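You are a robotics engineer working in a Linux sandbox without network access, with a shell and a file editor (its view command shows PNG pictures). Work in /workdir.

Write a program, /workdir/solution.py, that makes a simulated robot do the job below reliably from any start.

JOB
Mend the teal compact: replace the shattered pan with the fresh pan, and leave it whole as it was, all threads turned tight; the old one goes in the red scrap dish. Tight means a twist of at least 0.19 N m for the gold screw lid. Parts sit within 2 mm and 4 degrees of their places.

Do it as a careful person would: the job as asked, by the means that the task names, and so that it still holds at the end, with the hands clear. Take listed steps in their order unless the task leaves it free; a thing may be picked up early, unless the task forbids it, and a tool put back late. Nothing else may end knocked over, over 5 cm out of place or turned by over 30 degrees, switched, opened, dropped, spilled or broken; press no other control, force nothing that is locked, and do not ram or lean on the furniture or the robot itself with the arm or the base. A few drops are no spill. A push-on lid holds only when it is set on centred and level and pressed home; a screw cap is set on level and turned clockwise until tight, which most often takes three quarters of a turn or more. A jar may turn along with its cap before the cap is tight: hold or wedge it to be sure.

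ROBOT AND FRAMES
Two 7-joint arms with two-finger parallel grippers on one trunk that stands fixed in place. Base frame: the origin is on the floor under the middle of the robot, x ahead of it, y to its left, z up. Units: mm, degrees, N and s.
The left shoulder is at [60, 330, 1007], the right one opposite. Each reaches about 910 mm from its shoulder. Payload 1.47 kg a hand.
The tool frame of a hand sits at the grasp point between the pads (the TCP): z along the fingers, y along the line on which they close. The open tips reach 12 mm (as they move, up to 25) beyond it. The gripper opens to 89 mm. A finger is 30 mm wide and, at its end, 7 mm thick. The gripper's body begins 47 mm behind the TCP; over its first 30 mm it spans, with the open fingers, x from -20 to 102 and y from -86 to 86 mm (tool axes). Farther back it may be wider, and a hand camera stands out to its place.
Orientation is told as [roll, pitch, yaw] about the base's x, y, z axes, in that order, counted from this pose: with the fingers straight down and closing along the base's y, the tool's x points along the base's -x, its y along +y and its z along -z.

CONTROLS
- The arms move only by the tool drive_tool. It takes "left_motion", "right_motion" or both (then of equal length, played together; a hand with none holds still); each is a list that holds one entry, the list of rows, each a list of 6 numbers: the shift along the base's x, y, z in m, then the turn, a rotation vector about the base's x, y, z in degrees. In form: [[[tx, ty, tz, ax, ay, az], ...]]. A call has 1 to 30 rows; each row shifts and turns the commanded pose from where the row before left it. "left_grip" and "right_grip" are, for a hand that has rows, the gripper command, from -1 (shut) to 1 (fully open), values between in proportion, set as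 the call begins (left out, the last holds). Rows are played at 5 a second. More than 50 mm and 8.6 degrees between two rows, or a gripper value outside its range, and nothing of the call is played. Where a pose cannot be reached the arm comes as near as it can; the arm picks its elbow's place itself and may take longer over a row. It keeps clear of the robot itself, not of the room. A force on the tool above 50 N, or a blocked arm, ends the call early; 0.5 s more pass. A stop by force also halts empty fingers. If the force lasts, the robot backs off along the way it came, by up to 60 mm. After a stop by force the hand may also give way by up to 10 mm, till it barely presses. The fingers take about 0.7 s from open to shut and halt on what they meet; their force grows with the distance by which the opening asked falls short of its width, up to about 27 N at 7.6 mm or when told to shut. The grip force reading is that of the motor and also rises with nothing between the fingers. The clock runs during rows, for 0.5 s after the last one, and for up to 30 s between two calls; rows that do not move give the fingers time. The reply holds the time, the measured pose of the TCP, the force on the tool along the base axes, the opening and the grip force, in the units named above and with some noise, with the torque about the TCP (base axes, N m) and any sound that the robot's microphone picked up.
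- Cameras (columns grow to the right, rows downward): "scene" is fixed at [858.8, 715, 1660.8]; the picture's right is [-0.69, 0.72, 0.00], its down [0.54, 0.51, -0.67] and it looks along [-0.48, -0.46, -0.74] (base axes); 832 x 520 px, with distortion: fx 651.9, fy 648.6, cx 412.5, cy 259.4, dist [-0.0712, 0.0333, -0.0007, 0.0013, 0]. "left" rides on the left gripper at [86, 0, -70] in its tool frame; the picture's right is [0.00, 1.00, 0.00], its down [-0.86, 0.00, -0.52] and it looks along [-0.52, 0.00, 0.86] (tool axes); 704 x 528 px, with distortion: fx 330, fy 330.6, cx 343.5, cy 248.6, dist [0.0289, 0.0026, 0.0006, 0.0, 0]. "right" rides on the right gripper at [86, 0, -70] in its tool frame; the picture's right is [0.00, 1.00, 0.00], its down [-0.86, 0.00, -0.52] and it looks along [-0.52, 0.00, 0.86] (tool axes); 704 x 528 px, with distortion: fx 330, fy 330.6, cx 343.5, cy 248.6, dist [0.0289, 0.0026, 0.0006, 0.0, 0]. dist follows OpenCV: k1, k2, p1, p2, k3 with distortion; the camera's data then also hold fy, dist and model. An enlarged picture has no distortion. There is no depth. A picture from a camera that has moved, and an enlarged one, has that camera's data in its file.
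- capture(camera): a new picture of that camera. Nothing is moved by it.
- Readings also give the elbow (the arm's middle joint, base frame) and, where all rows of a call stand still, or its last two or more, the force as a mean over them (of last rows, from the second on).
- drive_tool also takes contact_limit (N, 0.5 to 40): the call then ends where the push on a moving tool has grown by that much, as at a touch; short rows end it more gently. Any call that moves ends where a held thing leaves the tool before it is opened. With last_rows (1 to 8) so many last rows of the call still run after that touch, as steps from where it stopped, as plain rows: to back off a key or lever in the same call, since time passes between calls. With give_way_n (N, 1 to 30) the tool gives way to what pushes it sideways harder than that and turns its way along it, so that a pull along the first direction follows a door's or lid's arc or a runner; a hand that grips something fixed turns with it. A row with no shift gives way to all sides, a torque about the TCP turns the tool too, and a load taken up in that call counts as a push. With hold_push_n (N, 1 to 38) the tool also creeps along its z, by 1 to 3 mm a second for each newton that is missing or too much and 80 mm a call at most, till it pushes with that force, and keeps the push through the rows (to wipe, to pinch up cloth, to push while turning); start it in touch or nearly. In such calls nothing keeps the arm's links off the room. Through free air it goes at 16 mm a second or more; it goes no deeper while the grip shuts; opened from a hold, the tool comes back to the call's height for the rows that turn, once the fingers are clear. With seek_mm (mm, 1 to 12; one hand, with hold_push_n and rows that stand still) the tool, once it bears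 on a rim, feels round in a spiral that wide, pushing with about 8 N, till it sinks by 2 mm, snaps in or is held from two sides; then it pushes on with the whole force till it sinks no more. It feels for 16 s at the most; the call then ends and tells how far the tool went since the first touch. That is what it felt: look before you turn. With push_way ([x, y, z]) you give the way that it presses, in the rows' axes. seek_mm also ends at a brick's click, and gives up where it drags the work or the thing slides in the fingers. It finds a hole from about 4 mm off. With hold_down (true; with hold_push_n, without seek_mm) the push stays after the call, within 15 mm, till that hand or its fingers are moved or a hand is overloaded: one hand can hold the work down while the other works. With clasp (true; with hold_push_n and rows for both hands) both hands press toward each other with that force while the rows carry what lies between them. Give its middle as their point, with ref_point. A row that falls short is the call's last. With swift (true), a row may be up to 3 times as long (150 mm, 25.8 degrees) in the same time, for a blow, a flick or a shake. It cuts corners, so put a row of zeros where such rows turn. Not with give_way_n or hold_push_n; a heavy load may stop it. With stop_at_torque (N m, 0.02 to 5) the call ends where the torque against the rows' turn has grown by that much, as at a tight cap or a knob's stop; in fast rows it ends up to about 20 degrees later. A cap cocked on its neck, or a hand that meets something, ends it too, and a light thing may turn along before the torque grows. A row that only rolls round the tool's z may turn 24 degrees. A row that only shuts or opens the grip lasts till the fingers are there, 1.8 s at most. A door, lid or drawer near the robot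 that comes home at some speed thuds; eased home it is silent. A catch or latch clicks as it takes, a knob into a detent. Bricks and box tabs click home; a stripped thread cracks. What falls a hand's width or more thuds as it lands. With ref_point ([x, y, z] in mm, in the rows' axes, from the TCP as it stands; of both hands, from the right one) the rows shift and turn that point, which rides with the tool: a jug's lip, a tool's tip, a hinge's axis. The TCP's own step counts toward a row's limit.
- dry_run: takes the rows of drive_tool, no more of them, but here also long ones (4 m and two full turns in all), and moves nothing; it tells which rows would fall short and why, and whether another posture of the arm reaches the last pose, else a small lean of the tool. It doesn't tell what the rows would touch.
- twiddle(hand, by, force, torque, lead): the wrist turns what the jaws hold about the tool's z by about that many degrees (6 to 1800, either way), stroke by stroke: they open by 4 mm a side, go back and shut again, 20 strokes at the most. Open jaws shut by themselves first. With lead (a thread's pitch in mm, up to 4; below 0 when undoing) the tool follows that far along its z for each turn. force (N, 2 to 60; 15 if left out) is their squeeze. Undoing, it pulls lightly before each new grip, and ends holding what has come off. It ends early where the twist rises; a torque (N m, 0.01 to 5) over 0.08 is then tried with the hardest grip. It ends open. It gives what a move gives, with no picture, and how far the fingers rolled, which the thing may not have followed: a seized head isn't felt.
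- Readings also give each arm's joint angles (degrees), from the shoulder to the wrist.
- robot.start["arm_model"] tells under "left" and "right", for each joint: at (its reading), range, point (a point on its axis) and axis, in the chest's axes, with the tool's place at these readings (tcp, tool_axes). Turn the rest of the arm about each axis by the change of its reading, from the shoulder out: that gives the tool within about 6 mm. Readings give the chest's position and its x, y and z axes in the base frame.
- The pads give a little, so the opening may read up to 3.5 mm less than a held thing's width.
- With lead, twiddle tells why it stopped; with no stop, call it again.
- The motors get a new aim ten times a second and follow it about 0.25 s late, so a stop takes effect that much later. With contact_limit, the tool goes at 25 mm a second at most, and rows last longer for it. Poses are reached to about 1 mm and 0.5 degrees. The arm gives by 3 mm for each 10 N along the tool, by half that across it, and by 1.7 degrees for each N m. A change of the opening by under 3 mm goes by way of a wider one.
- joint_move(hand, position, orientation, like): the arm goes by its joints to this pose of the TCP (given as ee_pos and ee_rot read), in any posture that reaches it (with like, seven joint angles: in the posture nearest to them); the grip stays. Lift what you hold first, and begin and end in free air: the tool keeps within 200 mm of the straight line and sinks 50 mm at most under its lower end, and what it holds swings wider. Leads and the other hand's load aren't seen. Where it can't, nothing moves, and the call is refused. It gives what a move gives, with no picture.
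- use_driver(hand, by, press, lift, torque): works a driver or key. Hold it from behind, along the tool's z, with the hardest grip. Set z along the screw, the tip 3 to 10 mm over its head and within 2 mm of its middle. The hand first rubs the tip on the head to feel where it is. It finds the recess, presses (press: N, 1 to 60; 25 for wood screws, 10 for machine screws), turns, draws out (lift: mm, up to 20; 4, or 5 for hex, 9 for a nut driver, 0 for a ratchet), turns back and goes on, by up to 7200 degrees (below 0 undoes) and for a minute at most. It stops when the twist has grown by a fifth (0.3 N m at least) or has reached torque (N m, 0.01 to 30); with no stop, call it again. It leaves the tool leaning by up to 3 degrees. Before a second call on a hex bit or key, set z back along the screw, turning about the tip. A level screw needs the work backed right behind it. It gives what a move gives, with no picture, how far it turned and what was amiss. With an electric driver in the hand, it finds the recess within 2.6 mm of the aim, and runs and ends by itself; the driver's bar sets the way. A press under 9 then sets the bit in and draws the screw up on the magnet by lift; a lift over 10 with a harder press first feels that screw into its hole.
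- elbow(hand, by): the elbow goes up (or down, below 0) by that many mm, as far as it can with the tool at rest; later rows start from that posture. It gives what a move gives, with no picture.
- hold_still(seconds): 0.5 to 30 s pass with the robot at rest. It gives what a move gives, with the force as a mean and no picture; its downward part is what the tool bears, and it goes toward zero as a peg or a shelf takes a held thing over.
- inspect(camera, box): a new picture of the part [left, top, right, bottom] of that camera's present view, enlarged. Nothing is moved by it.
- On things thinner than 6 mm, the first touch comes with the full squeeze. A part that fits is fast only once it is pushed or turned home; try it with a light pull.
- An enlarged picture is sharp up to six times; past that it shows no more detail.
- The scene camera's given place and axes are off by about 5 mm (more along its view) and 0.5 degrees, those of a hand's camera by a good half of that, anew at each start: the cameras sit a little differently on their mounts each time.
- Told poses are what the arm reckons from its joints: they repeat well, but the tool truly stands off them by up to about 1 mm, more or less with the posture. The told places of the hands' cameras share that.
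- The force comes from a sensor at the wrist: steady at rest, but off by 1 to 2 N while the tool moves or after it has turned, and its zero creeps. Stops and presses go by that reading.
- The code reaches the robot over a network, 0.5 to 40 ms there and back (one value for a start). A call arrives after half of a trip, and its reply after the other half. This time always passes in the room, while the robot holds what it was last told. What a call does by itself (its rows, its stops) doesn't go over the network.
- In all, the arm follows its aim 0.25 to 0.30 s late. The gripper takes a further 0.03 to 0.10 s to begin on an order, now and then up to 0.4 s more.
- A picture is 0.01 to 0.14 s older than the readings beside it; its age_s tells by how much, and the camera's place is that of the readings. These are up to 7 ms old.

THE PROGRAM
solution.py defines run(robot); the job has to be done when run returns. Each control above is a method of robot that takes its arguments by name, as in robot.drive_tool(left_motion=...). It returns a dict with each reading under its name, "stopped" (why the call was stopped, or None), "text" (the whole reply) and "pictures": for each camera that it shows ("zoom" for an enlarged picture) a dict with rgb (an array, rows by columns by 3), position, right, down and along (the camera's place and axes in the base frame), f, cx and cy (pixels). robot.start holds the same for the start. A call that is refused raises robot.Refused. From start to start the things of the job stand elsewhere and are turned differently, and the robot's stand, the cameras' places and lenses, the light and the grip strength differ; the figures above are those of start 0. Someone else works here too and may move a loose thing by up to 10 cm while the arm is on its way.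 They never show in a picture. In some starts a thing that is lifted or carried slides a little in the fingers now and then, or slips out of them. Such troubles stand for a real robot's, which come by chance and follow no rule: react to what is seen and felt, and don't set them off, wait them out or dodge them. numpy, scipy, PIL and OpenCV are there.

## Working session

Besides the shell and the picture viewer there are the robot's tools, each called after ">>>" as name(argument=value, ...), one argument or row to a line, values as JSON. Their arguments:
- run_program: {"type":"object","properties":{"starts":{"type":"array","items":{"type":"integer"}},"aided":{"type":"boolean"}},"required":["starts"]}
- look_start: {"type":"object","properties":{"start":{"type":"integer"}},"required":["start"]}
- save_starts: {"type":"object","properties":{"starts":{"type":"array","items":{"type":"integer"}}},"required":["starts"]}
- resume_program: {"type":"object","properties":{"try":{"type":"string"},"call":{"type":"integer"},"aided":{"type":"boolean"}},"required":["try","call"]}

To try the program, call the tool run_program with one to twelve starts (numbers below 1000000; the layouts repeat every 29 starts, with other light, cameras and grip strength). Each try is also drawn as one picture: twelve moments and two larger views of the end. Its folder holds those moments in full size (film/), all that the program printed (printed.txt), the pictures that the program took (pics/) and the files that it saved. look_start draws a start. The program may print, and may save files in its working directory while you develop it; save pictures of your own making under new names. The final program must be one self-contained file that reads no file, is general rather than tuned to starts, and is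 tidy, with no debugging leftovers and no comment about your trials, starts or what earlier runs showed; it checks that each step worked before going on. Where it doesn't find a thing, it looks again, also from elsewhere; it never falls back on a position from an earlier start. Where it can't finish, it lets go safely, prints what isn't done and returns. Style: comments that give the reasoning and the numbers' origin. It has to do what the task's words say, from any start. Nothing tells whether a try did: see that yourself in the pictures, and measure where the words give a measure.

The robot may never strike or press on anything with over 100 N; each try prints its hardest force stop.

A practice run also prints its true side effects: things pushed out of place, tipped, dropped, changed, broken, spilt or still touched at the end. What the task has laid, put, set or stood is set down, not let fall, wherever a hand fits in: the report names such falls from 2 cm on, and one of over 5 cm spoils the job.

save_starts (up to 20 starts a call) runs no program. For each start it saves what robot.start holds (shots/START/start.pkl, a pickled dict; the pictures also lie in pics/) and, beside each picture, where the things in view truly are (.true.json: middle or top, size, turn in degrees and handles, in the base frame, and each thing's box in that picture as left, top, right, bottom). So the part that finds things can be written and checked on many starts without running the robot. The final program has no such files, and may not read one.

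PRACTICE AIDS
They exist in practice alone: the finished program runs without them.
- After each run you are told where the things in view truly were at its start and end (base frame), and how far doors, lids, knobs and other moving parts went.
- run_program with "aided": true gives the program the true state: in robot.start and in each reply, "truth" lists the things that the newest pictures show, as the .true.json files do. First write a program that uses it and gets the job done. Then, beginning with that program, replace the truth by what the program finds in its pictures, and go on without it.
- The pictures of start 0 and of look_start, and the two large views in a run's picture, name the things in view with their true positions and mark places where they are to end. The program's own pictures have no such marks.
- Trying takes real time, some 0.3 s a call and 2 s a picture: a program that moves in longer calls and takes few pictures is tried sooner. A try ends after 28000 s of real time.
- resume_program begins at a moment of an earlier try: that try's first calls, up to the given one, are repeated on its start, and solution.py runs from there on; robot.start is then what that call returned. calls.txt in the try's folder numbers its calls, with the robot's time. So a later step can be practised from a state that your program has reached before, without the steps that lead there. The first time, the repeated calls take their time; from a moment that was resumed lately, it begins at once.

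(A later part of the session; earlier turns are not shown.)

>>> run_program(
  starts=[202,404,505,1111],
  aided=true,
)

```text
start 202: the program ran to its end; ended at 323 s after 270 calls; force stops 0; side effects: none; picture: runs/043_start202/film.png
truly, at the start (base frame, mm): fresh pan middle [678.0, 115.0, 780.0], turned -90.0 degrees; gold screw lid middle [678.0, 0.0, 786.0], turned -90.0 degrees; shattered pan middle [678.0, 0.0, 784.0], turned -90.0 degrees; scrap dish top [666.0, -125.0, 772.0], turned -90.0 degrees; red scrap dish middle [666.0, -125.0, 776.0], turned -90.0 degrees; small work board middle [638.0, 0.0, 767.0], turned -90.0 degrees; teal compact middle [678.0, 0.0, 775.0], turned -90.0 degrees
truly, at the end (base frame, mm): fresh pan middle [678.0, -1.0, 784.0], turned -94.0 degrees; gold screw lid middle [678.0, -1.0, 786.0], turned 121.0 degrees; shattered pan middle [668.0, -126.0, 777.0], turned -90.0 degrees; scrap dish top [666.0, -126.0, 772.0], turned -90.0 degrees; red scrap dish middle [666.0, -126.0, 776.0], turned -90.0 degrees
truly, parts that move: palette lid turns from 0 (shut) to 180 (open) degrees: 180 at the start, 180 to 180 on the way, 180 at the end
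While trying to take off the gold lid: the lid is still on its thread.
While trying to set the fresh pan into the compact: the fresh pan did not come to rest at the expected height.
The compact is mended; its lid was tightened with 0.28 N m.

start 404: the program ran to its end; ended at 318 s after 277 calls; force stops 0; side effects: none; picture: runs/043_start404/film.png
truly, at the start (base frame, mm): fresh pan middle [628.0, 115.0, 780.0], turned -90.0 degrees; gold screw lid middle [628.0, 0.0, 786.0], turned -90.0 degrees; shattered pan middle [628.0, 0.0, 784.0], turned -90.0 degrees; scrap dish top [616.0, -125.0, 772.0], turned -90.0 degrees; red scrap dish middle [616.0, -125.0, 776.0], turned -90.0 degrees; small work board middle [588.0, 0.0, 767.0], turned -90.0 degrees; teal compact middle [628.0, 0.0, 775.0], turned -90.0 degrees
truly, at the end (base frame, mm): fresh pan middle [629.0, -1.0, 784.0], turned -90.0 degrees; gold screw lid middle [629.0, -1.0, 786.0], turned -40.0 degrees; shattered pan middle [617.0, -127.0, 777.0], turned -91.0 degrees; scrap dish top [617.0, -126.0, 772.0], turned -90.0 degrees; red scrap dish middle [617.0, -126.0, 776.0], turned -90.0 degrees; small work board middle [589.0, -1.0, 767.0], turned -90.0 degrees
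truly, parts that move: palette lid turns from 0 (shut) to 180 (open) degrees: 180 at the start, 180 to 180 on the way, 180 at the end
While trying to take off the gold lid: the lid is still on its thread.
While trying to put the shattered pan in the red dish: the dish is not where it was.
While trying to set the fresh pan into the compact: the fresh pan did not come to rest at the expected height.
The compact is mended; its lid was tightened with 0.28 N m.

start 505: the program ran to its end; ended at 313 s after 257 calls; force stops 0; side effects: none; picture: runs/043_start505/film.png
truly, at the start (base frame, mm): fresh pan middle [678.0, 215.0, 780.0], turned -90.0 degrees; gold screw lid middle [678.0, 100.0, 786.0], turned -90.0 degrees; shattered pan middle [678.0, 100.0, 784.0], turned -90.0 degrees; scrap dish top [666.0, -25.0, 772.0], turned -90.0 degrees; small work board middle [638.0, 100.0, 767.0], turned -90.0 degrees; teal compact middle [678.0, 100.0, 775.0], turned -90.0 degrees; red scrap dish middle [666.0, -25.0, 776.0], turned -90.0 degrees
truly, at the end (base frame, mm): fresh pan middle [676.0, 100.0, 784.0], turned 179.0 degrees; gold screw lid middle [676.0, 100.0, 786.0], turned 107.0 degrees; shattered pan middle [667.0, -25.0, 777.0], turned -90.0 degrees; scrap dish top [665.0, -25.0, 772.0], turned -90.0 degrees; small work board middle [636.0, 100.0, 767.0], turned -90.0 degrees; teal compact middle [676.0, 100.0, 775.0], turned -91.0 degrees
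truly, parts that move: palette lid turns from 0 (shut) to 180 (open) degrees: 180 at the start, 180 to 180 on the way, 180 at the end
While trying to take off the gold lid: the lid is still on its thread.
While trying to set the fresh pan into the compact: the fresh pan did not come to rest at the expected height.
The compact is mended; its lid was tightened with 0.28 N m.

start 1111: the program ran to its end; ended at 294 s after 258 calls; force stops 0; side effects: none; picture: runs/043_start1111/film.png
truly, at the start (base frame, mm): fresh pan middle [628.0, 165.0, 780.0], turned -90.0 degrees; gold screw lid middle [628.0, 50.0, 786.0], turned -90.0 degrees; shattered pan middle [628.0, 50.0, 784.0], turned -90.0 degrees; scrap dish top [616.0, -75.0, 772.0], turned -90.0 degrees; red scrap dish middle [616.0, -75.0, 776.0], turned -90.0 degrees; small work board middle [588.0, 50.0, 767.0], turned -90.0 degrees; teal compact middle [628.0, 50.0, 775.0], turned -90.0 degrees
truly, at the end (base frame, mm): fresh pan middle [628.0, 50.0, 784.0], turned -103.0 degrees; gold screw lid middle [628.0, 50.0, 786.0], turned -115.0 degrees; shattered pan middle [610.0, -76.0, 777.0], turned -90.0 degrees; scrap dish top [616.0, -75.0, 772.0], turned -90.0 degrees; red scrap dish middle [616.0, -75.0, 776.0], turned -90.0 degrees; small work board middle [588.0, 50.0, 767.0], turned -90.0 degrees; teal compact middle [628.0, 50.0, 775.0], turned -91.0 degrees
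truly, parts that move: palette lid turns from 0 (shut) to 180 (open) degrees: 180 at the start, 180 to 180 on the way, 180 at the end
While trying to put the shattered pan in the red dish: the dish is not where it was.
While trying to set the fresh pan into the compact: the fresh pan did not come to rest at the expected height.
The compact is mended; its lid was tightened with 0.28 N m.
```

```bash
cd /workdir; cp dev/final.py solution.py; grep -h FAULT runs/043_*/log.txt | cut -c7-40 | awk '{print $1,$2}' | sort | uniq -c
```

```text
      4 offset fresh
      4 offset gold
      3 short stroke
      2 wrong dish
      8 wrong place
```

```bash
cd /workdir; cmp solution.py dev/final.py && echo same; wc solution.py; cat solution.py | head -400
```

```text
same
 1059  6437 51148 solution.py
"""Mend the teal compact.

The gold lid is unscrewed and laid on the work board, the shattered pan is set into the red dish,
the fresh pan into the compact, and the lid is screwed down again.

Lid, pans and the compact's collar are round and of known size, so one enlarged picture from a
hand camera gives a part's place and tilt. Every part is looked at just before it is gripped, in
the fingers just before it is set down, and once more afterwards. A step that did not work is
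begun again from what is then seen. Units: mm, degrees, N and N m, in the base frame.
"""
import itertools
import math
import operator
from collections import namedtuple
from contextlib import suppress

import cv2
import numpy as np
from scipy.signal import fftconvolve
from scipy.spatial.transform import Rotation

UP = np.array([0.0, 0.0, 1.0])
# Axes of a part that has fallen and lies askew on something: every 12 degrees, up to 36.
ASKEW = [Rotation.from_euler('yz', [12 * ring, 60 * k / ring], degrees=True).apply(UP)
         for ring in (1, 2, 3) for k in range(6 * ring)]

# The parts' measured sizes. level: height of the top over the board when the part is in the compact.
# bite: how far below the top the fingertips hold it; in the compact they then stay clear of what
# is underneath. outline: the circles that show as edges, each as radius, depth below the top, half
# angle of the arc (on the camera's side) that the part does not hide itself, and a sign that tells
# the two edges of a pan's thin silver rim apart: outward, 1 leads onto the silver and -1 off it.
Part = namedtuple('Part', 'name width height level bite outline')
PAN_OUTLINE = ((21.4, 0, 180, 1), (22.15, 0, 180, -1), (22.15, 10, 60, 0))
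LID_OUTLINE = ((22, 0, 180, 0), (27.5, 0, 180, 0), (28.5, 1, 120, 0), (28.5, 14, 60, 0))
LID = Part('gold lid', 57, 14, 25, 10.5, LID_OUTLINE)
OLD = Part('shattered pan', 44, 10, 21, 5.5, PAN_OUTLINE)
FRESH = Part('fresh pan', 44, 10, 21, 5.5, PAN_OUTLINE)
COLLAR = Part('empty compact', 52, 3, 14, 0, ((23.1, 0, 180, 0), (25.9, 0, 180, 0)))
STACK = (LID, OLD, FRESH, COLLAR)    # what can be uppermost in the compact
BODY, COMPACT_RADIUS = 11, 43        # the teal body: its height, and out to the corners of its 64 mm square
DISH_SIDE, DISH_FLOOR, DISH_RIM = 105, 4, 16
PITCH = 2.5                          # of the lid's thread, which is one turn long
TIGHT = 0.27                         # the 0.19 asked for plus a margin; twice this would shift the board

HOVER = 42           # TCP over a part's top when it is looked at: the fingers then hide none of it
CARRY = 26           # underside of a carried part over the board: 5 more than the level of a seated pan
SPARE = 14           # opening beyond a part's width; more would only bring the fingers near other things
ROLLS = (55, 305)    # what the wrist can do (see Arm), less 5 degrees at either end
TRIES = 8

Pose = namedtuple('Pose', 'top axis')
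score_of = operator.itemgetter(0)


class Mishap(Exception):
    """A move did not end as planned; the step can be begun again."""


class Stuck(Exception):
    """The job cannot go on."""


def unit(vectors):
    return vectors / np.linalg.norm(vectors, axis=-1, keepdims=True)


def apart(a, b):
    """Distance as seen from above."""
    return np.linalg.norm(np.asarray(a)[..., :2] - np.asarray(b)[..., :2], axis=-1)


def at_height(point, z):
    return np.array([point[0], point[1], z], float)


def tilt(pose):
    return math.degrees(math.acos(min(pose.axis[2], 1.0)))


def underside(part, pose):
    """The middle of a part's bottom, lowered to the height of its lowest point."""
    return pose.top - part.height * pose.axis - part.width / 2 * math.sin(math.radians(tilt(pose))) * UP


def tip_reach(gap):
    """How far the fingertips stand beyond the TCP: they swing forward as they close."""
    return np.interp(gap, [0, 36, 45, 58, 67, 76, 89], [24.3, 24.3, 23.6, 21.2, 19.4, 17.0, 12.2])


# ---------------------------------------------------------------------------------------- seeing

class View:
    """A picture with its camera; shift corrects the camera's told place."""

    def __init__(self, picture, shift=0.0):
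        self.rgb = cv2.GaussianBlur(picture['rgb'].astype(np.float32), (0, 0), 0.8)
        self.eye = np.array(picture['position']) + shift
        self.axes = np.array([picture['right'], picture['down'], picture['along']])
        self.focal = np.array([picture['f'], picture.get('fy', picture['f'])])
        self.middle = np.array([picture['cx'], picture['cy']])
        self.dist = picture.get('dist', np.zeros(5))

    def pixel(self, points):
        seen = (points - self.eye) @ self.axes.T
        x, y = np.clip(np.moveaxis(seen[..., :2] / np.maximum(seen[..., 2:], 1), -1, 0), -2, 2)
        k1, k2, p1, p2, k3 = self.dist
        r2 = x * x + y * y
        radial = 1 + r2 * (k1 + r2 * (k2 + r2 * k3))
        u = x * radial + 2 * p1 * x * y + p2 * (r2 + 2 * x * x)
        v = y * radial + 2 * p2 * x * y + p1 * (r2 + 2 * y * y)
        return np.stack([u, v], -1) * self.focal + self.middle

    def scale(self, point):
        """Pixels per mm at a point."""
        return self.focal[0] / max((point - self.eye) @ self.axes[2], 1)

    def sample(self, pixels):
        """Colours at a grid of pixels; not a number outside the picture."""
        return cv2.remap(self.rgb, pixels.astype(np.float32), None, cv2.INTER_LINEAR,
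                         borderValue=(np.nan,) * 3)

    def flat(self, centre, half, cell, axis=UP):
        """A square about centre and across axis: its grid of points, and their colours."""
        steps = np.arange(-half, half + 1, cell)
        along_x = unit(np.cross([0, 1, 0], axis))
        grid = centre + steps[:, None, None] * along_x + steps[:, None] * np.cross(axis, along_x)
        return grid, self.sample(self.pixel(grid))

    def circle(self, pose, radius, depth=0, span=180):
        """Points every 3 degrees on a circle about a part's axis, and the tangents there."""
        near = unit(np.cross(pose.axis, np.cross(self.eye - pose.top, pose.axis)))
        angles = np.radians(np.arange(1.5 - span, span, 3))[:, None]
        outward = np.cos(angles) * near + np.sin(angles) * np.cross(pose.axis, near)
        return pose.top - depth * pose.axis + radius * outward, np.cross(pose.axis, outward)

    def band(self, pose, radii, depth=0, span=180):
        """Colours on such circles, a row for each radius."""
        return self.sample(self.pixel(np.stack([self.circle(pose, r, depth, span)[0] for r in radii])))


def hsv(rgb):
    hue, saturation, value = np.moveaxis(cv2.cvtColor(rgb, cv2.COLOR_RGB2HSV), -1, 0)
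    return (hue + 30) % 360 - 30, saturation, value


# The colour classes are wide, so that a colour cast does not matter; shape tells the rest.
def red(rgb, least=0.2):
    """Where it mirrors a lamp the dish is pale; a search asks for more saturation, to rule out wood."""
    hue, saturation, value = hsv(rgb)
    return (hue > -15) & (hue < 11) & (saturation > least) & (value > 45)


def warm(rgb):
    """Powder or gold; where gold mirrors a lamp it is white."""
    hue, saturation, value = hsv(rgb)
    return (hue > 15) & (hue < 70) & (saturation > 0.2) | (value > 225)


def teal(rgb):
    hue, saturation, _ = hsv(rgb)
    return (hue > 145) & (hue < 202) & (saturation > 0.14)


def round_places(view, part, around, spread, slack, axes=(UP,)):
    """Likely places of a part within spread of around and slack of its height, each as a list of poses.

    The picture is laid flat at several heights, across each of the axes, and matched with the
    part's top circles. Edge directions are doubled and edge strengths levelled, so that contrast
    and its sign drop out. A match counts in full only where the part has powder's or gold's colour.
    """
    rim = 31
    x, y = np.mgrid[-rim:rim + 1, -rim:rim + 1]
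    radius = np.hypot(x, y)
    ring = sum(np.exp(-0.5 * (radius - r) ** 2) for r, depth, *_ in part.outline if depth == 0)
    template = ring / ring.sum() * np.exp(-2j * np.arctan2(y, x))
    face = radius < 19 if part in (OLD, FRESH) else abs(radius - 24.6) < 1
    peaks = []
    for axis, rise in itertools.product(axes, np.linspace(-slack, slack, 7)):
        grid, rgb = view.flat(around + rise * UP, spread + rim, 1, axis)
        along_x, along_y = np.gradient(np.sqrt(rgb), axis=(0, 1))
        edges = np.nan_to_num(((along_x + 1j * along_y) ** 2).sum(2))
        score = fftconvolve(edges / (np.abs(edges) + 0.1), template, 'valid').real
        score *= np.clip(fftconvolve(warm(rgb), face / face.sum(), 'valid') / 0.8, 0.3, 1)
        best = (score == cv2.dilate(score, np.ones((15, 15)))) & (score > 0.2)
        peaks += [(s, Pose(top, axis)) for s, top in zip(score[best], grid[rim:-rim, rim:-rim][best])]
    places = []
    # Of two like matches the one nearer to the expected place comes first.
    for _, pose in sorted(peaks, key=lambda peak: apart(peak[1].top, around) / 500 - peak[0])[:200]:
        sight = unit(pose.top - view.eye)
        same = [poses for poses in places if np.linalg.norm(np.cross(poses[0].top - view.eye, sight)) < 15]
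        if same:
            same[0].append(pose)
        else:
            places.append([pose])
    return places[:3]


def fit_outline(view, part, pose, windows):
    """Draws the part's outline onto the picture's edges, sought within ever narrower windows (mm).

    Returns the share of the outline that lies on an edge, and the pose.
    """
    signs = np.concatenate([np.full(2 * span // 3, sign) for *_, span, sign in part.outline])
    for window in windows:
        points, tangents = map(np.vstack, zip(*(view.circle(pose, *edge[:3]) for edge in part.outline)))
        pixels, scale = view.pixel(points), view.scale(pose.top)
        normals = unit(view.pixel(points + tangents) - pixels + 1e-9)[:, ::-1] * [-1, 1]
        sigma = np.clip(window * scale, 0.8, 40)
        steps = np.arange(-int(2.5 * sigma) - 3, int(2.5 * sigma) + 4)
        strips = np.sqrt(view.sample(pixels[:, None] + steps[:, None] * normals[:, None]))
        change = np.nan_to_num(np.diff(strips, axis=1))
        slope = np.linalg.norm(change, axis=2)
        # From powder onto the silver rim the picture turns brighter or, in shadow, less yellow.
        onto_silver = np.where((change[..., 2] > 0) | (change[..., 2] - change[..., 1] > 0.1 * slope), 1, -1)
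        before, here, after = slope[:, :-2], slope[:, 1:-1], slope[:, 2:]
        is_edge = (here > before) & (here >= after) & (onto_silver[:, 1:-1] * signs[:, None] >= 0)
        # A parabola through three slopes places an edge between pixels; slopes under 0.25 are grain.
        offsets = steps[1:-2] + 0.5 + 0.5 * (after - before) / np.where(is_edge, 2 * here - before - after, 1)
        weights = is_edge * here ** 2 / (here ** 2 + 0.25 ** 2) * np.exp(-0.5 * (offsets / sigma) ** 2)
        chosen = np.arange(len(points)), weights.argmax(1)
        offset, weight = offsets[chosen], weights[chosen]
        # One damped least squares step in three shifts and two tilts (as mm at a 25 mm radius).
        moves = [*np.eye(3), *(np.cross(axis, points - pose.top) / 25 for axis in np.eye(3)[:2])]
        effect = np.stack([((view.pixel(points + m) - pixels) * normals).sum(1) for m in moves], 1)
        step = np.linalg.solve(effect.T * weight @ effect + 0.05 * scale ** 2 * np.eye(5),
                               effect.T @ (weight * offset))
        pose = Pose(pose.top + step[:3], Rotation.from_rotvec([*step[3:] / 25, 0]).apply(pose.axis))
    return weight.mean(), pose


def looks_like(view, part, pose):
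    inside, ring = view.band(pose, range(6, 19)), view.band(pose, [24, 25])
    if part is LID:
        return warm(ring).mean() > 0.8
    if part is COLLAR:
        return warm(ring).mean() > 0.7 > warm(inside).mean()
    # Going round, a fresh pan's ridges keep their brightness (2 % from step to step); cracks do not (15 %).
    light = inside.sum(2)
    cracked = np.abs(light - np.roll(light, 2, axis=1)).mean() > 0.065 * light.mean()
    return warm(inside).mean() > 0.7 and cracked == (part is OLD)


def best_fit(view, part, guesses):
    """A fit can settle on neighbouring edges at a wrong distance, so it is begun from several guesses,
    and again from nearer and farther."""
    windows = (3, 2, 1.5, 1, 0.7, 0.5, 0.35, 0.25, 0.2, 0.2)
    fits = [fit_outline(view, part, guess, windows[skip:]) for guess in guesses[:7] for skip in (0, 2)]
    _, rough = max(fits, key=score_of)
    fits += [fit_outline(view, part, Pose(rough.top + k * (rough.top - view.eye), rough.axis), windows[2:])
             for k in (-0.06, -0.03, 0.03, 0.06)]
    return max(fits, key=score_of)


def measure(view, part, guesses):
    """The pose of a part in an enlarged picture, or None if what is there is something else.

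    Over half of the outline has to lie on edges, which a single circle of some other thing cannot
    give. With less than 0.7 the part may be lying askew, so tilted poses are tried as well.
    """
    fits = [best_fit(view, part, guesses)]
    if fits[0][0] < 0.7:
        places = round_places(view, part, guesses[0].top, 15, 12, ASKEW)
        fits += [best_fit(view, part, askew) for askew in places[:1]]
    share, pose = max(fits, key=score_of)
    return pose if share > 0.52 and tilt(pose) < 45 and looks_like(view, part, pose) else None


def dish_from_afar(views):
    """Where two of the views agree on a red patch of the dish's size, at any table's height."""
    cell = 7
    side = DISH_SIDE // cell
    best, place = 0.3, None
    for z in range(500, 1000, 5):
        matches = []
        for view in views:
            grid, rgb = view.flat(np.array([650, 0, z]), 600, cell)
            inside, all_round = (cv2.boxFilter(red(rgb, 0.38).astype(np.float32), -1, (n, n), normalize=False)
                                 for n in (side, side + 8))
            matches.append(np.maximum(inside - (all_round - inside), 0) / side ** 2)
        second, first = np.sort(matches, axis=0)[-2:]
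        agreed = np.sqrt(first * second)
        if agreed.max() > best:
            best, place = agreed.max(), grid.reshape(-1, 3)[agreed.argmax()]
    return place


def dish_from_above(view, around):
    """The dish's middle, if all four sides are in view. At half its height, its walls shift it least."""
    grid, rgb = view.flat(around, 250, 2)
    patches, _ = cv2.findContours(red(rgb, 0.38).astype(np.uint8), cv2.RETR_EXTERNAL, cv2.CHAIN_APPROX_NONE)
    for patch in sorted(patches, key=cv2.contourArea, reverse=True):
        (column, row), sides, _ = cv2.minAreaRect(patch)
        if all(abs(2 * side - DISH_SIDE) < 14 for side in sides):
            return grid[round(row), round(column)]
    return None


def free_spots(view, compact):
    """Places with a lid's radius and 6 mm more of bare board all round.

    Bare board has the tint that prevails beside the compact, and is neither dark like a finger nor
    white like the compact's frame.
    """
    grid, rgb = view.flat(compact, 200, 2)
    board = np.nanmedian(rgb[np.abs(apart(grid, compact) - 70) < 10], axis=0)
    light = rgb.sum(2) / board.sum()
    tint = rgb / (rgb.sum(2, keepdims=True) + 1) - board / board.sum()
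    bare = (np.abs(tint).max(2) < 0.025) & (light > 0.55) & (light < 1.35)
    bare = np.pad(cv2.medianBlur(bare.astype(np.uint8), 3), 1)
    room = 2 * cv2.distanceTransform(bare, cv2.DIST_L2, 5)[1:-1, 1:-1]
    return grid[room > LID.width / 2 + 6]


# ---------------------------------------------------------------------------------------- moving

class Arm:
    """One arm. It is sent to a place, a yaw and a lean, which tips the fingers away from the robot.

    Roll is the yaw counted from the arm's heading. The wrist's range covers rolls from 50 to 310;
    at 180 the hand camera is on the far side.
    """

    def __init__(self, robot, side):
        self.robot, self.side = robot, side
        self.shoulder = np.add(robot.start['chest position'], robot.start['arm_model'][side]['point'][0])
        self.home = self.shoulder + [400, 0, 30]       # high, and out of the other arm's way
        self.reading = robot.start
        self.lean = 0
        self.mount = np.zeros(3)                       # correction of the camera's place, tool axes
        self.droop = 0.0                               # how much lower the hand is than it is told to be
        self.calibrated = False
        self.held = None                               # the part in the fingers ...
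        self.hold = None                               # ... and its pose in the tool's frame
        self.close_up = None                           # the last enlarged picture

    def read(self, name):
        return np.array(self.reading[f'{self.side}_{name}'], float)

    @property
    def place(self):
        return self.read('ee_pos') - self.droop * UP

    @property
    def yaw(self):
        """Without a jump anywhere in the wrist's range."""
        return self.yaw_at(self.place, (self.read('ee_rot')[2] - self.yaw_at(self.place, 0)) % 360)

    @property
    def posture(self):
        """Place and the robot's three angles, as six numbers."""
        return np.r_[self.place, self.read('ee_rot')[:2], self.yaw]

    @property
    def gap(self):
        return float(self.read('finger_gap'))

    @staticmethod
    def tool(yaw, lean):
        """The tool's axes; the robot counts its angles from fingers down with x pointing back."""
        return Rotation.from_euler('xyz', [0, 180 + lean, yaw], degrees=True)

    @property
    def axes(self):
        return Rotation.from_euler('xyz', self.read('ee_rot'), degrees=True) * self.tool(0, 0)

    @property
    def load(self):
        """The pose of the held part."""
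        return Pose(self.place + self.axes.apply(self.hold.top), self.axes.apply(self.hold.axis))

    @load.setter
    def load(self, pose):
        self.hold = Pose(*self.axes.inv().apply([pose.top - self.place, pose.axis]))

    def yaw_at(self, place, roll):
        return math.degrees(math.atan2(place[1] - self.shoulder[1], place[0] - self.shoulder[0])) + roll

    def lean_for(self, place):
        """The least lean at which the TCP gets to a place (or to each of many).

        By the arm model the wrist lies 247 mm behind the TCP and 76 mm to its side, and goes up to
        about 650 mm from the shoulder; 641 keeps the elbow a little bent.
        """
        lean = np.radians(np.arange(46))
        out = apart(place, self.shoulder)[..., None] - 247 * np.sin(lean) - 76 * np.cos(lean)
        up = np.asarray(place)[..., 2:] - self.shoulder[2] + 247 * np.cos(lean) - 76 * np.sin(lean)
        reached = np.hypot(out, up) < 641
        return np.where(reached.any(-1), reached.argmax(-1), 90)

    def within_reach(self, place, lean):
        """The place, drawn toward the shoulder as far as that lean needs."""
        while self.lean_for(place) > lean and apart(place, self.shoulder) > 400:
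            place = place + 2 * unit(at_height(self.shoulder - place, 0))
        return place

    def tips_at(self, point, gap):
        """The TCP's place that puts the fingertips at a point.

        A leaning fingertip's lower corner is deeper than its middle, by half its 30 mm width.
        """
```

```bash
cd /workdir; sed -n 400,760p solution.py
```

```text
        """
        return point + 15 * math.sin(math.radians(self.lean)) * UP - tip_reach(gap) * self.axes.apply(UP)

    def drive(self, rows, gap=None, **limits):
        grip = {} if gap is None else {f'{self.side}_grip': float(np.clip(gap / 44.5 - 1, -1, 1))}
        self.reading = self.robot.drive_tool(**{f'{self.side}_motion': [rows.tolist()]}, **grip, **limits)
        return self.reading['stopped']

    def follow(self, postures, gap=None, **limits):
        """Goes through postures, of which the first is the present one. Tells whether a limit ended it."""
        turns = Rotation.from_euler('xyz', postures[:, 3:], degrees=True)
        rows = np.c_[np.diff(postures[:, :3], axis=0) / 1000,
                     (turns[1:] * turns[:-1].inv()).as_rotvec(degrees=True)]
        for first in range(0, len(rows), 30):
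            stopped = self.drive(rows[first:first + 30], gap, **limits)
            if stopped:
                break
        if self.held and self.gap < self.held.width - 8:
            lost, self.held = self.held, None
            raise Mishap(f'the {lost.name} left the fingers')
        if stopped and not limits:
            raise Mishap(f'the {self.side} arm was stopped ({stopped})')
        return bool(stopped)

    def shift(self, by, step, **options):
        """Changes the posture evenly, by step mm and 8 degrees a row at most."""
        count = math.ceil(max(np.linalg.norm(by[:3]) / step, np.linalg.norm(by[3:]) / 8, 1))
        return self.follow(self.posture + np.linspace(0, by, count + 1), **options)

    def move(self, place, yaw=None, lean=None, step=30, **options):
        """A straight move. It counts from the measured posture, so that errors do not add up."""
        self.lean = self.lean if lean is None else lean
        goal = np.r_[place, 0, self.lean, self.yaw if yaw is None else yaw]
        touched = self.shift(goal - self.posture, step, **options)
        if not touched and np.linalg.norm(self.place - place) > 8:
            raise Mishap(f'the {self.side} arm fell short')
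        return touched

    def rise(self, by, step=30, **limits):
        return self.shift(np.r_[by * UP, 0, 0, 0], step, **limits)

    def come_down(self, place):
        """Goes down onto a place and tells whether a touch came first.

        Poses are reached to about 1 mm; the last 5 mm make good the first part's error.
        """
        return any(self.move(place + over * UP, step=3, contact_limit=3) for over in (5, 0))

    def feel_down(self, z):
        """Goes straight down to z or to a touch; at 1 mm a row the arm's lag adds only about 4 N.

        The moving sensor is off by up to 2 N, so a touch counts only when it comes twice at one height.
        """
        first = math.inf
        while self.rise(z - self.place[2], step=1, contact_limit=2):
            if first - self.place[2] < 1.5:
                return True
            first = self.place[2]
        return False

    def turn(self, by, rate, thread=0.0, **limits):
        """Turns the upright hand, rate degrees a row, rising along a thread of that pitch.

        A held lid has to turn about its own axis, or it would drag the board along. The fingers
        centre it between them, so that axis can be off the TCP only along the tool's x.
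        """
        angles = np.linspace(0, by, math.ceil(abs(by) / rate) + 1)[:, None]
        lever = at_height(self.axes.apply([-self.hold.top[0] if self.held else 0, 0, 0]), 0)
        shifts = Rotation.from_rotvec(angles * UP, degrees=True).apply(lever) - lever + angles / 360 * thread * UP
        return self.follow(self.posture + np.c_[shifts, angles * UP], **limits)

    def set_gap(self, gap):
        """A row that stands still lasts till the fingers are there."""
        self.drive(np.zeros((1, 6)), gap)

    def grip(self, part, pose):
        self.set_gap(0)
        # The pads give by up to 3.5 mm.
        gap = self.gap
        if not -4 < gap - part.width < 2.5:
            self.set_gap(max(gap + 4, part.width + SPARE))
            raise Mishap(f'the fingers did not close on the {part.name} (opening {gap:.0f} mm)')
        self.held, self.load = part, pose

    def release(self):
        self.held = None
        self.set_gap(self.gap + SPARE)

    def unfold(self):
        """From any posture to home, elbow up and wrist in mid range. Tells whether that was possible."""
        try:
            self.reading = self.robot.joint_move(hand=self.side, position=self.home.tolist(),
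                                                 orientation=[0, 0, 180], like=[0, 0, 0, 100, 0, 80, 0])
        except self.robot.Refused:
            return False
        self.lean = 0
        return not self.reading['stopped']

    def withdraw(self):
        if np.linalg.norm(self.place - self.home) > 6:
            self.move(self.within_reach(self.place + 50 * UP, self.lean))
            self.move(self.home, 180, 0, step=45)

    def picture(self):
        return View(self.robot.capture(camera=self.side)['pictures'][self.side], self.axes.apply(self.mount))

    def zoom(self, view, point):
        """An enlarged picture of the 120 mm about a point of the present view."""
        size = np.array(view.rgb.shape[1::-1])
        half = size / 2 * np.clip(120 * view.scale(point) / size[0], 1 / 6, 1)
        middle = np.clip(view.pixel(point), half, size - half)
        reply = self.robot.inspect(camera=self.side, box=[int(v) for v in (*(middle - half), *(middle + half))])
        self.close_up = View(reply['pictures']['zoom'], self.axes.apply(self.mount))
        return self.close_up

    def look(self, part, around, spread=30, slack=12):
        """The part's pose, if it is in view within spread of around and within slack of that height."""
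        view = self.picture()
        for guesses in round_places(view, part, around, spread, slack):
            pose = measure(self.zoom(view, guesses[0].top), part, guesses)
            if pose and abs(pose.top[2] - around[2]) < slack + 8:
                return pose
        return None


# ---------------------------------------------------------------------------------------- the job

class Job:
    def __init__(self, robot):
        self.robot = robot
        self.arms = [Arm(robot, 'left'), Arm(robot, 'right')]
        self.arm = None            # the arm at work; the other waits at home
        self.board = None          # height of the board's top
        self.compact = None        # middle of the compact, at that height
        self.dish = None           # middle of the dish
        self.stand = None          # top of the little stand on which the fresh pan waits
        self.spots = None          # free places on the board
        self.seen = {}             # where each part was last seen or set down
        self.failed_grips = 0      # in a row
        self.steps = [
            ('take off the gold lid', LID, self.lay_lid_aside, self.lid_is_aside),
            ('put the shattered pan in the red dish', OLD, self.scrap_old_pan, self.is_in_dish),
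            ('set the fresh pan into the compact', FRESH, self.seat_fresh_pan, self.pan_is_seated),
            ('screw the gold lid on tight', LID, self.close_compact, self.lid_is_home),
        ]
        self.to_do = [step[0] for step in self.steps]
        self.twist = TIGHT         # with which the lid was last tightened; 0 once it is loosened

    # ---- finding things

    def in_compact(self, part):
        return self.compact + part.level * UP

    def least_lean(self, arm, places):
        return max(int(arm.lean_for(place + HOVER * UP)) for place in places)

    def best_arm(self, places, keep=0.5):
        """The arm that reaches the places most upright; the one at work may lean keep degrees more."""
        return min(self.arms, key=lambda arm: (self.least_lean(arm, places) - keep * (arm is self.arm),
                                               apart(arm.shoulder, places[0])))

    def use(self, arm):
        if self.arm not in (None, arm):
            self.arm.withdraw()
        self.arm = arm

    def overlook(self, point):
        """Brings a camera 300 mm over a point; with a lean of 12 the fingers are out of its way."""
        self.use(self.best_arm([point], keep=15))
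        self.arm.move(self.arm.within_reach(point + [-70, 0, 215], 12), 180, 12, step=45, gap=89)

    def search(self, name, around, find):
        """Looks from above, then from other places, till find returns something."""
        for shift in ([0, 0, 0], [0, 110, 0], [0, -110, 0], [-100, 0, 0], [70, 0, 0], [0, 0, 80]):
            self.overlook(around + shift)
            found = find()
            if found is not None:
                return found
        raise Stuck(f'the {name} is not to be seen')

    def search_part(self, part, around):
        return self.search(part.name, around, lambda: self.arm.look(part, around, 220, 15))

    def spot_compact(self, parts, spread, slack):
        """The compact is known by whichever of the parts is uppermost in it, with teal round about."""
        for part in parts:
            pose = self.arm.look(part, self.in_compact(part), spread, slack)
            if pose and teal(self.arm.close_up.band(pose, [30, 33, 36], part.level - BODY, 90)).mean() > 0.2:
                return part, pose
        return None

    def search_compact(self):
        _, pose = self.search('teal compact', self.compact, lambda: self.spot_compact(STACK, 220, 12))
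        self.compact = at_height(pose.top, self.board)

    def search_dish(self):
        around = at_height(self.dish, self.board + DISH_RIM / 2)
        self.dish = self.search('red dish', around, lambda: dish_from_above(self.arm.picture(), around))

    def search_spots(self):
        def find():
            spots = free_spots(self.arm.picture(), self.compact)
            return spots if len(spots) else None
        self.spots = self.search('free part of the board', self.compact, find)

    def hover(self, top, yaw, lean, gap):
        """Brings the empty hand over a part; it comes from the side only when it is high enough."""
        arm = self.arm
        place = top - HOVER * Arm.tool(yaw, lean).apply(UP)
        place = arm.within_reach(at_height(place, max(place[2], self.board + COLLAR.level + HOVER)), lean)
        if arm.place[2] < place[2] - 5:
            arm.rise(place[2] - arm.place[2])
        arm.move(place, yaw, lean, step=40, gap=gap)

    def locate(self, part, plan):
        """Gets the hand over a part and returns its pose. plan(pose) gives the arm, yaw and lean.

        A part that is not where it was is followed, and if need be searched for from above.
        """
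        from_above = None
        for _ in range(TRIES):
            expected = self.seen[part]
            arm, yaw, lean = plan(expected)
            self.use(arm)
            if not arm.calibrated:
                self.calibrate()
            self.hover(expected.top, yaw, lean, part.width + SPARE)
            # Glare or a steep tilt can spoil the close view; one just taken from above is good to 1.5 mm.
            pose = arm.look(part, expected.top, 110) or from_above
            if pose is None:
                self.seen[part] = from_above = self.search_part(part, at_height(expected.top, self.board + 15))
                continue
            self.seen[part], from_above = pose, None
            if np.linalg.norm(pose.top - expected.top) < 8 and abs(tilt(pose) - tilt(expected)) < 4:
                return pose
        raise Stuck(f'the {part.name} gives no steady place')

    def plan_look(self, pose):
        """For a look alone, the hand stays as it is if it can."""
        arm = self.best_arm([pose.top], keep=10)
        lean = min(self.least_lean(arm, [pose.top]), 30)
        near = arm is self.arm and apart(arm.place, pose.top) < 60 and arm.place[2] < self.board + 120
        if near and lean <= arm.lean and 45 < arm.yaw - arm.yaw_at(pose.top, 0) < 315:
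            return arm, arm.yaw, arm.lean
        return arm, arm.yaw_at(pose.top, 180), lean

    def calibrate(self):
        """Finds the camera's true place on the hand by looking at the compact.

        An error of the mount turns with the hand while the compact stays put, so three rolls give
        both, and a check. An error along the tool does not show so; it follows from the known height.
        """
        arm = self.arm
        for _ in range(3):
            parts, terms, tops = STACK, [], []
            for roll in (270, 180, 90, 135, 225):      # the last two stand in for views spoilt by glare
                self.hover(self.in_compact(LID), arm.yaw_at(self.compact, roll), 0, 89)
                found = self.spot_compact(parts, 40, 15)
                if not found:
                    continue
                parts = [found[0]]
                terms.append(np.c_[np.eye(2), arm.axes.as_matrix()[:2, :2]])
                tops.append(found[1].top)
                if len(tops) < 3:
                    continue
                places = np.array(tops)[:, :2].ravel()
                (x, y, *error), misfit, *_ = np.linalg.lstsq(np.vstack(terms), places, rcond=None)
                if misfit[0] < 1.5:                    # square mm; the arm itself is off by about 0.5 mm
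                    arm.mount -= [*error, self.in_compact(parts[0])[2] - np.mean(tops, 0)[2]]
                    self.compact = np.array([x, y, self.board])
                    return self.feel_height(parts[0])
            self.search_compact()
        raise Stuck('the compact gives no steady place')

    def feel_height(self, uppermost):
        """Touches the compact, since a pan's 10 mm side leaves a grip little room for error.

        The first arm's touch gives the board's height, and with it the camera's height on the hand.
        The second arm's tells by how much the two arms differ.
        """
        arm = self.arm
        # At 43 mm the 7 mm fingertips come down on the lid's metal ring and not on its window;
        # at 57 mm they pass pan and collar and come down on the body.
        gap, level = (43, LID.level) if uppermost is LID else (57, BODY)
        top = self.in_compact(LID)
        self.hover(top, arm.yaw_at(top, 180), self.least_lean(arm, [top]), gap)
        expected = arm.tips_at(self.compact + level * UP, gap)
        arm.move(expected + 16 * UP)
        if not arm.feel_down(expected[2] - 15):
            raise Stuck('the compact is not felt where it is seen')
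        error = arm.place[2] - expected[2]
        if not any(other.calibrated for other in self.arms):
            arm.mount[2] -= error
            self.board += error
            self.compact = at_height(self.compact, self.board)
        elif abs(error) < 5:                           # more than that means something lay in the way
            arm.droop = error
        arm.calibrated = True
        arm.rise(25)

    def find_bench(self):
        """Unfolds the arms and finds the dish, whose red shows from afar; it stands on the board."""
        views = [View(picture) for picture in self.robot.start['pictures'].values()]
        folded = [arm for arm in self.arms if not arm.unfold()]
        if not all([arm.unfold() for arm in folded]):          # the other arm may have been in the way
            raise Stuck('an arm cannot get to its working posture')
        for inward in (None, 35, 0, 65):
            if inward is not None:
                for arm in self.arms:
                    arm.move(arm.home, 180 - inward * np.sign(arm.shoulder[1]), 35)
                views = [View(self.robot.capture(camera=name)['pictures'][name])
                         for name in ('scene', 'left', 'right')]
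                for arm in self.arms:
                    arm.move(arm.home, 180, 0)
            self.dish = dish_from_afar(views)
            if self.dish is not None:
                return
        raise Stuck('the red dish is not to be seen')

    def survey(self):
        """Finds all that the job needs before anything is taken apart."""
        self.find_bench()
        # So far the height is good to about 20 mm, and the compact is only known to be near the dish.
        self.compact = self.dish - DISH_RIM / 2 * UP
        _, lid = self.search('teal compact', self.compact, lambda: self.spot_compact([LID], 250, 30))
        self.compact = lid.top - LID.level * UP
        self.board = self.compact[2]
        self.use(self.best_arm([lid.top]))
        if self.least_lean(self.arm, [lid.top]):
            raise Stuck('the compact is too far off for an upright hand')
        self.calibrate()
        self.seen = {part: Pose(self.in_compact(part), UP) for part in (LID, OLD)}
        self.search_spots()
        self.seen[FRESH] = self.search_part(FRESH, self.compact + 15 * UP)
        self.stand = underside(FRESH, self.seen[FRESH])

    # ---- taking up and setting down

    def obstacles(self, part):
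        """All else on the board, as upright cylinders: the middle of the top, and the radius."""
        things = [(self.in_compact(COLLAR), COMPACT_RADIUS), (self.stand, FRESH.width / 2),
                  (at_height(self.dish, self.board + DISH_RIM), DISH_SIDE / math.sqrt(2))]
        return things + [(pose.top, other.width / 2) for other, pose in self.seen.items() if other is not part]

    def grip_yaw(self, arm, part, pose, goal):
        """A yaw that keeps the open fingers off the neighbours and grips a tilted part where it is level.

        Within that, the camera leads the way to goal. After a grip that failed it veers, since
        something unseen may be in the way.
        """
        def cost(roll):
            camera_side, closing = Arm.tool(arm.yaw_at(pose.top, roll), 0).apply(np.eye(3)[:2])
            fingers = pose.top + np.outer([1, -1], closing) * (part.width + SPARE + 7) / 2
            crowding = sum(np.sum(np.maximum(radius + 25 - apart(fingers, top), 0) ** 2)
                           for top, radius in self.obstacles(part) if top[2] > pose.top[2] - part.bite - 0.5)
            slant = math.degrees(abs(closing @ pose.axis)) if tilt(pose) > 3 else 0
            return crowding + 10 * slant ** 2 - 50 * camera_side @ unit(goal - pose.top)
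        roll = min(range(75, 286, 15), key=cost) + (0, 20, -20, 45, -45)[self.failed_grips % 5]
        return arm.yaw_at(pose.top, np.clip(roll, *ROLLS))

    def close_in(self, part, pose):
```

```bash
cd /workdir; sed -n 760,1060p solution.py
```

```text
    def close_in(self, part, pose):
        """From over the part down around it, and shuts the fingers."""
        arm = self.arm
        # Where the part slopes from one finger to the other, its lower side counts.
        lower = part.width / 2 * abs(arm.axes.apply([0, 1, 0]) @ pose.axis)
        goal = arm.tips_at(pose.top - part.bite * pose.axis - lower * UP, part.width)
        arm.move(at_height(goal, arm.place[2]))
        self.failed_grips += 1                         # unless it gets to the end
        if arm.come_down(goal) and arm.place[2] > goal[2] + 1.5:
            raise Mishap(f'a finger met something beside the {part.name}')
        arm.grip(part, pose)
        self.failed_grips = 0

    def lift(self):
        """No higher than needed: a part that slips out then has little way to fall."""
        arm = self.arm
        arm.rise(max(self.board + CARRY - underside(arm.held, arm.load)[2], 6), step=6)

    def pick_up(self, part, goal, most_lean):
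        """Takes up a part. Tells whether this hand can bring it on to goal with at most that lean.

        The lean is the same at both ends, so that a part that lay level arrives level. One that lies
        askew goes to the most upright hand, which is free to choose its yaw.
        """
        def plan(pose):
            places = [pose.top, goal]
            if tilt(pose) > 5 or self.least_lean(self.best_arm(places), places) > most_lean:
                places = [pose.top]
            arm = self.best_arm(places)
            lean = self.least_lean(arm, places)
            if lean > 30:
                raise Stuck(f'the {part.name} is out of reach')
            return arm, arm.yaw_at(np.mean(places, 0), 180) if lean else self.grip_yaw(arm, part, pose, goal), lean

        self.close_in(part, self.locate(part, plan))
        self.lift()
        return self.least_lean(self.arm, [goal]) <= self.arm.lean <= most_lean

    def stop_short_of(self, place):
        """Carries the part to where the camera sees place beside it."""
        arm = self.arm
        yaw = np.clip(arm.yaw, *(arm.yaw_at(place, roll) for roll in ROLLS))
        short = place - 60 * Arm.tool(yaw, 0).apply([1, 0, 0])
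        self.carry(arm.within_reach(at_height(short, arm.place[2]), arm.lean), yaw)

    def carry(self, place, yaw=None):
        arm, part = self.arm, self.arm.held
        try:
            arm.move(at_height(place, arm.place[2]), yaw)
        finally:
            self.seen[part] = Pose(at_height(arm.place, self.board + part.height), UP)

    def set_down(self, place, yaw=None, most_tilt=90):
        """Sets the held part's underside on place, by touch, and keeps hold of it."""
        arm, part = self.arm, self.arm.held
        self.carry(arm.place + place - arm.load.top, yaw)
        arm.load = arm.look(part, arm.load.top, 20) or arm.load        # it may have slid in the fingers
        if tilt(arm.load) > most_tilt:
            raise Mishap(f'the {part.name} is askew in the fingers')
        goal = arm.place + place - underside(part, arm.load)
        arm.come_down(goal + 4 * UP)
        touched = arm.feel_down(goal[2] - 5)
        self.seen[part] = Pose(place + part.height * UP, UP)
        # On the collar instead of in it, a pan stands 3 mm too high.
        if not touched or arm.place[2] > goal[2] + 2.2:
            if part is LID:
                self.let_go()                          # caught on the thread, it would take the compact along
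            raise Mishap(f'the {part.name} did not come to rest at the expected height')

    def let_go(self):
        self.arm.release()
        self.arm.rise(25)

    def lay_aside(self):
        """Lays the held part on the nearest free spot, if possible one that both arms reach upright."""
        arm, part = self.arm, self.arm.held
        for _ in range(TRIES):
            over = self.spots + (CARRY + HOVER) * UP
            # Beside the part, the opening fingers need 20 mm.
            crowding = sum(np.maximum(radius + part.width / 2 + 20 - apart(self.spots, top), 0)
                           for top, radius in self.obstacles(part))
            cost = (apart(self.spots, arm.place) + 10 * crowding + 20 * sum(a.lean_for(over) for a in self.arms)
                    + 1000 * (arm.lean_for(over) > arm.lean))
            spot = self.spots[cost.argmin()]
            self.stop_short_of(spot)
            rgb = arm.picture().band(Pose(spot, UP), range(4, 30, 2))
            if (red(rgb) | warm(rgb)).mean() < 0.05:           # nothing has been put there meanwhile
                self.set_down(spot)
                return self.let_go()
            self.spots = self.spots[apart(self.spots, spot) > 30]
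            if not len(self.spots):
                break
        raise Stuck(f'there is no free spot for the {part.name}')

    def sight_compact(self, part):
        """With a part in hand, measures the compact afresh: any touch can shift it or the board a little."""
        self.stop_short_of(self.compact)
        pose = self.arm.look(part, self.in_compact(part))
        if pose is None or abs(pose.top[2] - self.in_compact(part)[2]) > 3 or tilt(pose) > 4:
            self.lay_aside()
            self.search_compact()
            raise Mishap('the compact is not where it was')
        self.compact = at_height(pose.top, self.board)

    # ---- the thread

    def regrip(self, roll):
        """Opens, winds the wrist back to that roll and grips the lid again, centred on the thread.

        Returns the twist read with open fingers: the sensor's zero shifts by up to 0.1 N m with the roll.
        """
        arm = self.arm
        arm.release()
        place = self.in_compact(LID) + (tip_reach(LID.width) - LID.bite + 1) * UP
        arm.move(place)
        arm.turn(arm.yaw_at(self.compact, roll) - arm.yaw, 20)
        arm.move(place)
        zero = arm.read('torque')[2]
        arm.grip(LID, Pose(self.in_compact(LID) + UP, UP))
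        return zero

    def unscrew(self):
        """Turns the lid off its thread; the compact's frame keeps the compact from turning along."""
        # A lid that has only dropped onto the thread jams when it is turned back: it has to run in first.
        run_in = 0 if self.twist else 60

        def plan(pose):
            arm = self.best_arm([pose.top])
            return arm, arm.yaw_at(pose.top, 70 + run_in), 0

        pose = self.locate(LID, plan)
        arm = self.arm
        self.compact = at_height(pose.top, self.board)
        self.close_in(LID, pose)
        self.twist = 0.0
        # Two strokes are 80 degrees more than the thread is long. Pressing by 1.2 mm (4 N) keeps the
        # loose compact down in its frame.
        for stroke in range(2):
            if stroke:
                self.regrip(70)
            arm.rise(-1.2)
            if run_in and not stroke:
                arm.turn(-run_in, 7, thread=PITCH, stop_at_torque=0.1)
            if arm.turn(arm.yaw_at(self.compact, 290) - arm.yaw, 12, thread=PITCH, stop_at_torque=2 * TIGHT):
                self.let_go()
                raise Mishap('the lid does not turn back')

    def compact_is_lifted(self):
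        """A compact that hangs on the lid shows its teal body where the near side of the collar should be."""
        collar = Pose(self.in_compact(COLLAR), UP)
        view = self.arm.zoom(self.arm.picture(), collar.top)
        return teal(view.band(collar, [24, 24.5, 25], span=30)).mean() > 0.5

    def screw_down(self):
        """Turns the lid, set on the collar, clockwise till it is tight; returns the twist reached.

        The twist grows by about 0.01 N m a degree at the end, so the strokes stop early, at 0.1, and
        the rest is done in small steps. Six strokes are plenty wherever the thread starts.
        """
        arm = self.arm
        for _ in range(6):
            arm.rise(-3.5)                             # about 6 N keep the compact down and the board in place
            stiff = arm.turn(-210, 7, thread=PITCH, stop_at_torque=0.1)
            zero = self.regrip(300)
            if stiff:
                arm.rise(-1)
                for _ in range(15):
                    arm.turn(-2, 2)
                    twist = arm.read('torque')[2] - zero
                    if twist > TIGHT:
                        return twist
        return 0.0

    # ---- the steps, each with its check

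    def take_lid(self):
        """Gets the lid into a hand. Tells whether that hand can bring it to the compact upright and level."""
        lid = self.seen[LID]
        # A lid that falls on the collar catches on the thread only where it lies centred and level.
        if self.twist or apart(lid.top, self.compact) < 2.5 and tilt(lid) < 2.5:
            self.unscrew()
            self.lift()
            fit = True
        else:
            fit = self.pick_up(LID, self.in_compact(LID), 0) and tilt(self.arm.load) < 3
        if apart(self.arm.place, self.compact) < 8 and self.compact_is_lifted():
            self.compact = at_height(self.arm.load.top, self.board)
            self.put_down_here()
            raise Mishap('the lid is still on its thread')
        return fit

    def lay_lid_aside(self):
        self.take_lid()
        self.lay_aside()

    def lid_is_aside(self, pose):
        return all(apart(pose.top, top) > radius + LID.width / 2 for top, radius in self.obstacles(LID))

    def scrap_old_pan(self):
        self.search_dish()
        floor = at_height(self.dish, self.board + DISH_FLOOR)
        if not self.pick_up(OLD, floor, 8):
            return self.lay_aside()
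        self.stop_short_of(floor)
        if red(self.arm.picture().band(Pose(floor, UP), range(10, 40, 3))).mean() < 0.85:
            raise Mishap('the dish is not where it was')
        self.set_down(floor)
        self.let_go()

    def is_in_dish(self, pose):
        """In the dish, the pan lies low and has red all round it: behind its top and before its foot."""
        view = self.arm.zoom(self.arm.picture(), pose.top)
        top, foot = (red(view.band(pose, [23, 24, 25], depth)) for depth in (0, OLD.height))
        return abs(pose.top[2] - self.board - DISH_FLOOR - OLD.height) < 3 and (top | foot).mean() > 0.8

    def seat_fresh_pan(self):
        seat = self.in_compact(FRESH) - FRESH.height * UP
        if not self.pick_up(FRESH, seat, 6) or tilt(self.arm.load) > 5:
            return self.lay_aside()
        self.sight_compact(COLLAR)
        self.set_down(at_height(self.compact, seat[2]), most_tilt=6)
        self.let_go()

    def pan_is_seated(self, pose):
        """With one side on the collar it would be 1.5 mm too high and tilted by 4 degrees."""
        return (abs(pose.top[2] - self.in_compact(FRESH)[2]) < 1.4 and tilt(pose) < 2.5
                and apart(pose.top, self.compact) < 4)

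    def close_compact(self):
        if not self.take_lid():
            return self.lay_aside()
        self.sight_compact(FRESH)
        # Not yet threaded, the lid stands one pitch higher than when tight.
        self.set_down(self.in_compact(LID) + (PITCH - LID.height) * UP, self.arm.yaw_at(self.compact, 300), 3)
        self.twist = self.screw_down()
        self.let_go()

    def lid_is_home(self, pose):
        """A cocked lid goes tight too, but stays high or askew."""
        return (self.twist > TIGHT and abs(pose.top[2] - self.in_compact(LID)[2]) < PITCH * 0.6
                and apart(pose.top, self.compact) < 4 and tilt(pose) < 2.5)

    def put_down_here(self):
        """The last resort for a part in hand: straight down to a touch, so that it does not fall."""
        with suppress(Mishap):
            self.arm.feel_down(self.board)
        self.let_go()

    def attempt(self, task, action):
        """Runs an action. After a mishap, a part that is still in hand goes to a free spot."""
        try:
            return action()
        except Mishap as mishap:
            print(f'While trying to {task}: {mishap}.')
        with suppress(Mishap):
            if self.arm.held:
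                self.lift()
                self.lay_aside()
        if self.arm.held:
            self.put_down_here()
        return False

    def carry_out(self, task, part, act, worked):
        """Whatever the attempt felt like, a look decides whether it worked."""
        for _ in range(TRIES):
            self.attempt(task, act)
            if self.attempt(task, lambda: worked(self.locate(part, self.plan_look))):
                return self.to_do.remove(task)
        raise Stuck(f'{TRIES} attempts to {task} failed')

    def do(self):
        self.survey()
        for step in self.steps:
            self.carry_out(*step)
        # The dish has been out of sight for a while, and someone else works here too.
        self.overlook(self.dish)
        pose = self.arm.look(OLD, self.seen[OLD].top, 110)
        if not (pose and self.is_in_dish(pose) or self.is_in_dish(self.locate(OLD, self.plan_look))):
            self.to_do.append(self.steps[1][0])
            self.carry_out(*self.steps[1])

    def stand_back(self):
        """Leaves nothing in the fingers and takes the hand away."""
        if self.arm:
            if self.arm.held:
                self.put_down_here()
            self.arm.withdraw()


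def run(robot):
    job = Job(robot)
    try:
        job.do()
        print(f'The compact is mended; its lid was tightened with {job.twist:.2f} N m.')
    except (Stuck, Mishap, robot.Refused) as trouble:
        print(f'Stopped: {trouble}. Not done: {"; ".join(job.to_do)}.')
    try:
        job.stand_back()
    except (Mishap, robot.Refused) as trouble:
        print(f'Not done: taking the hand clear ({trouble}).')
```

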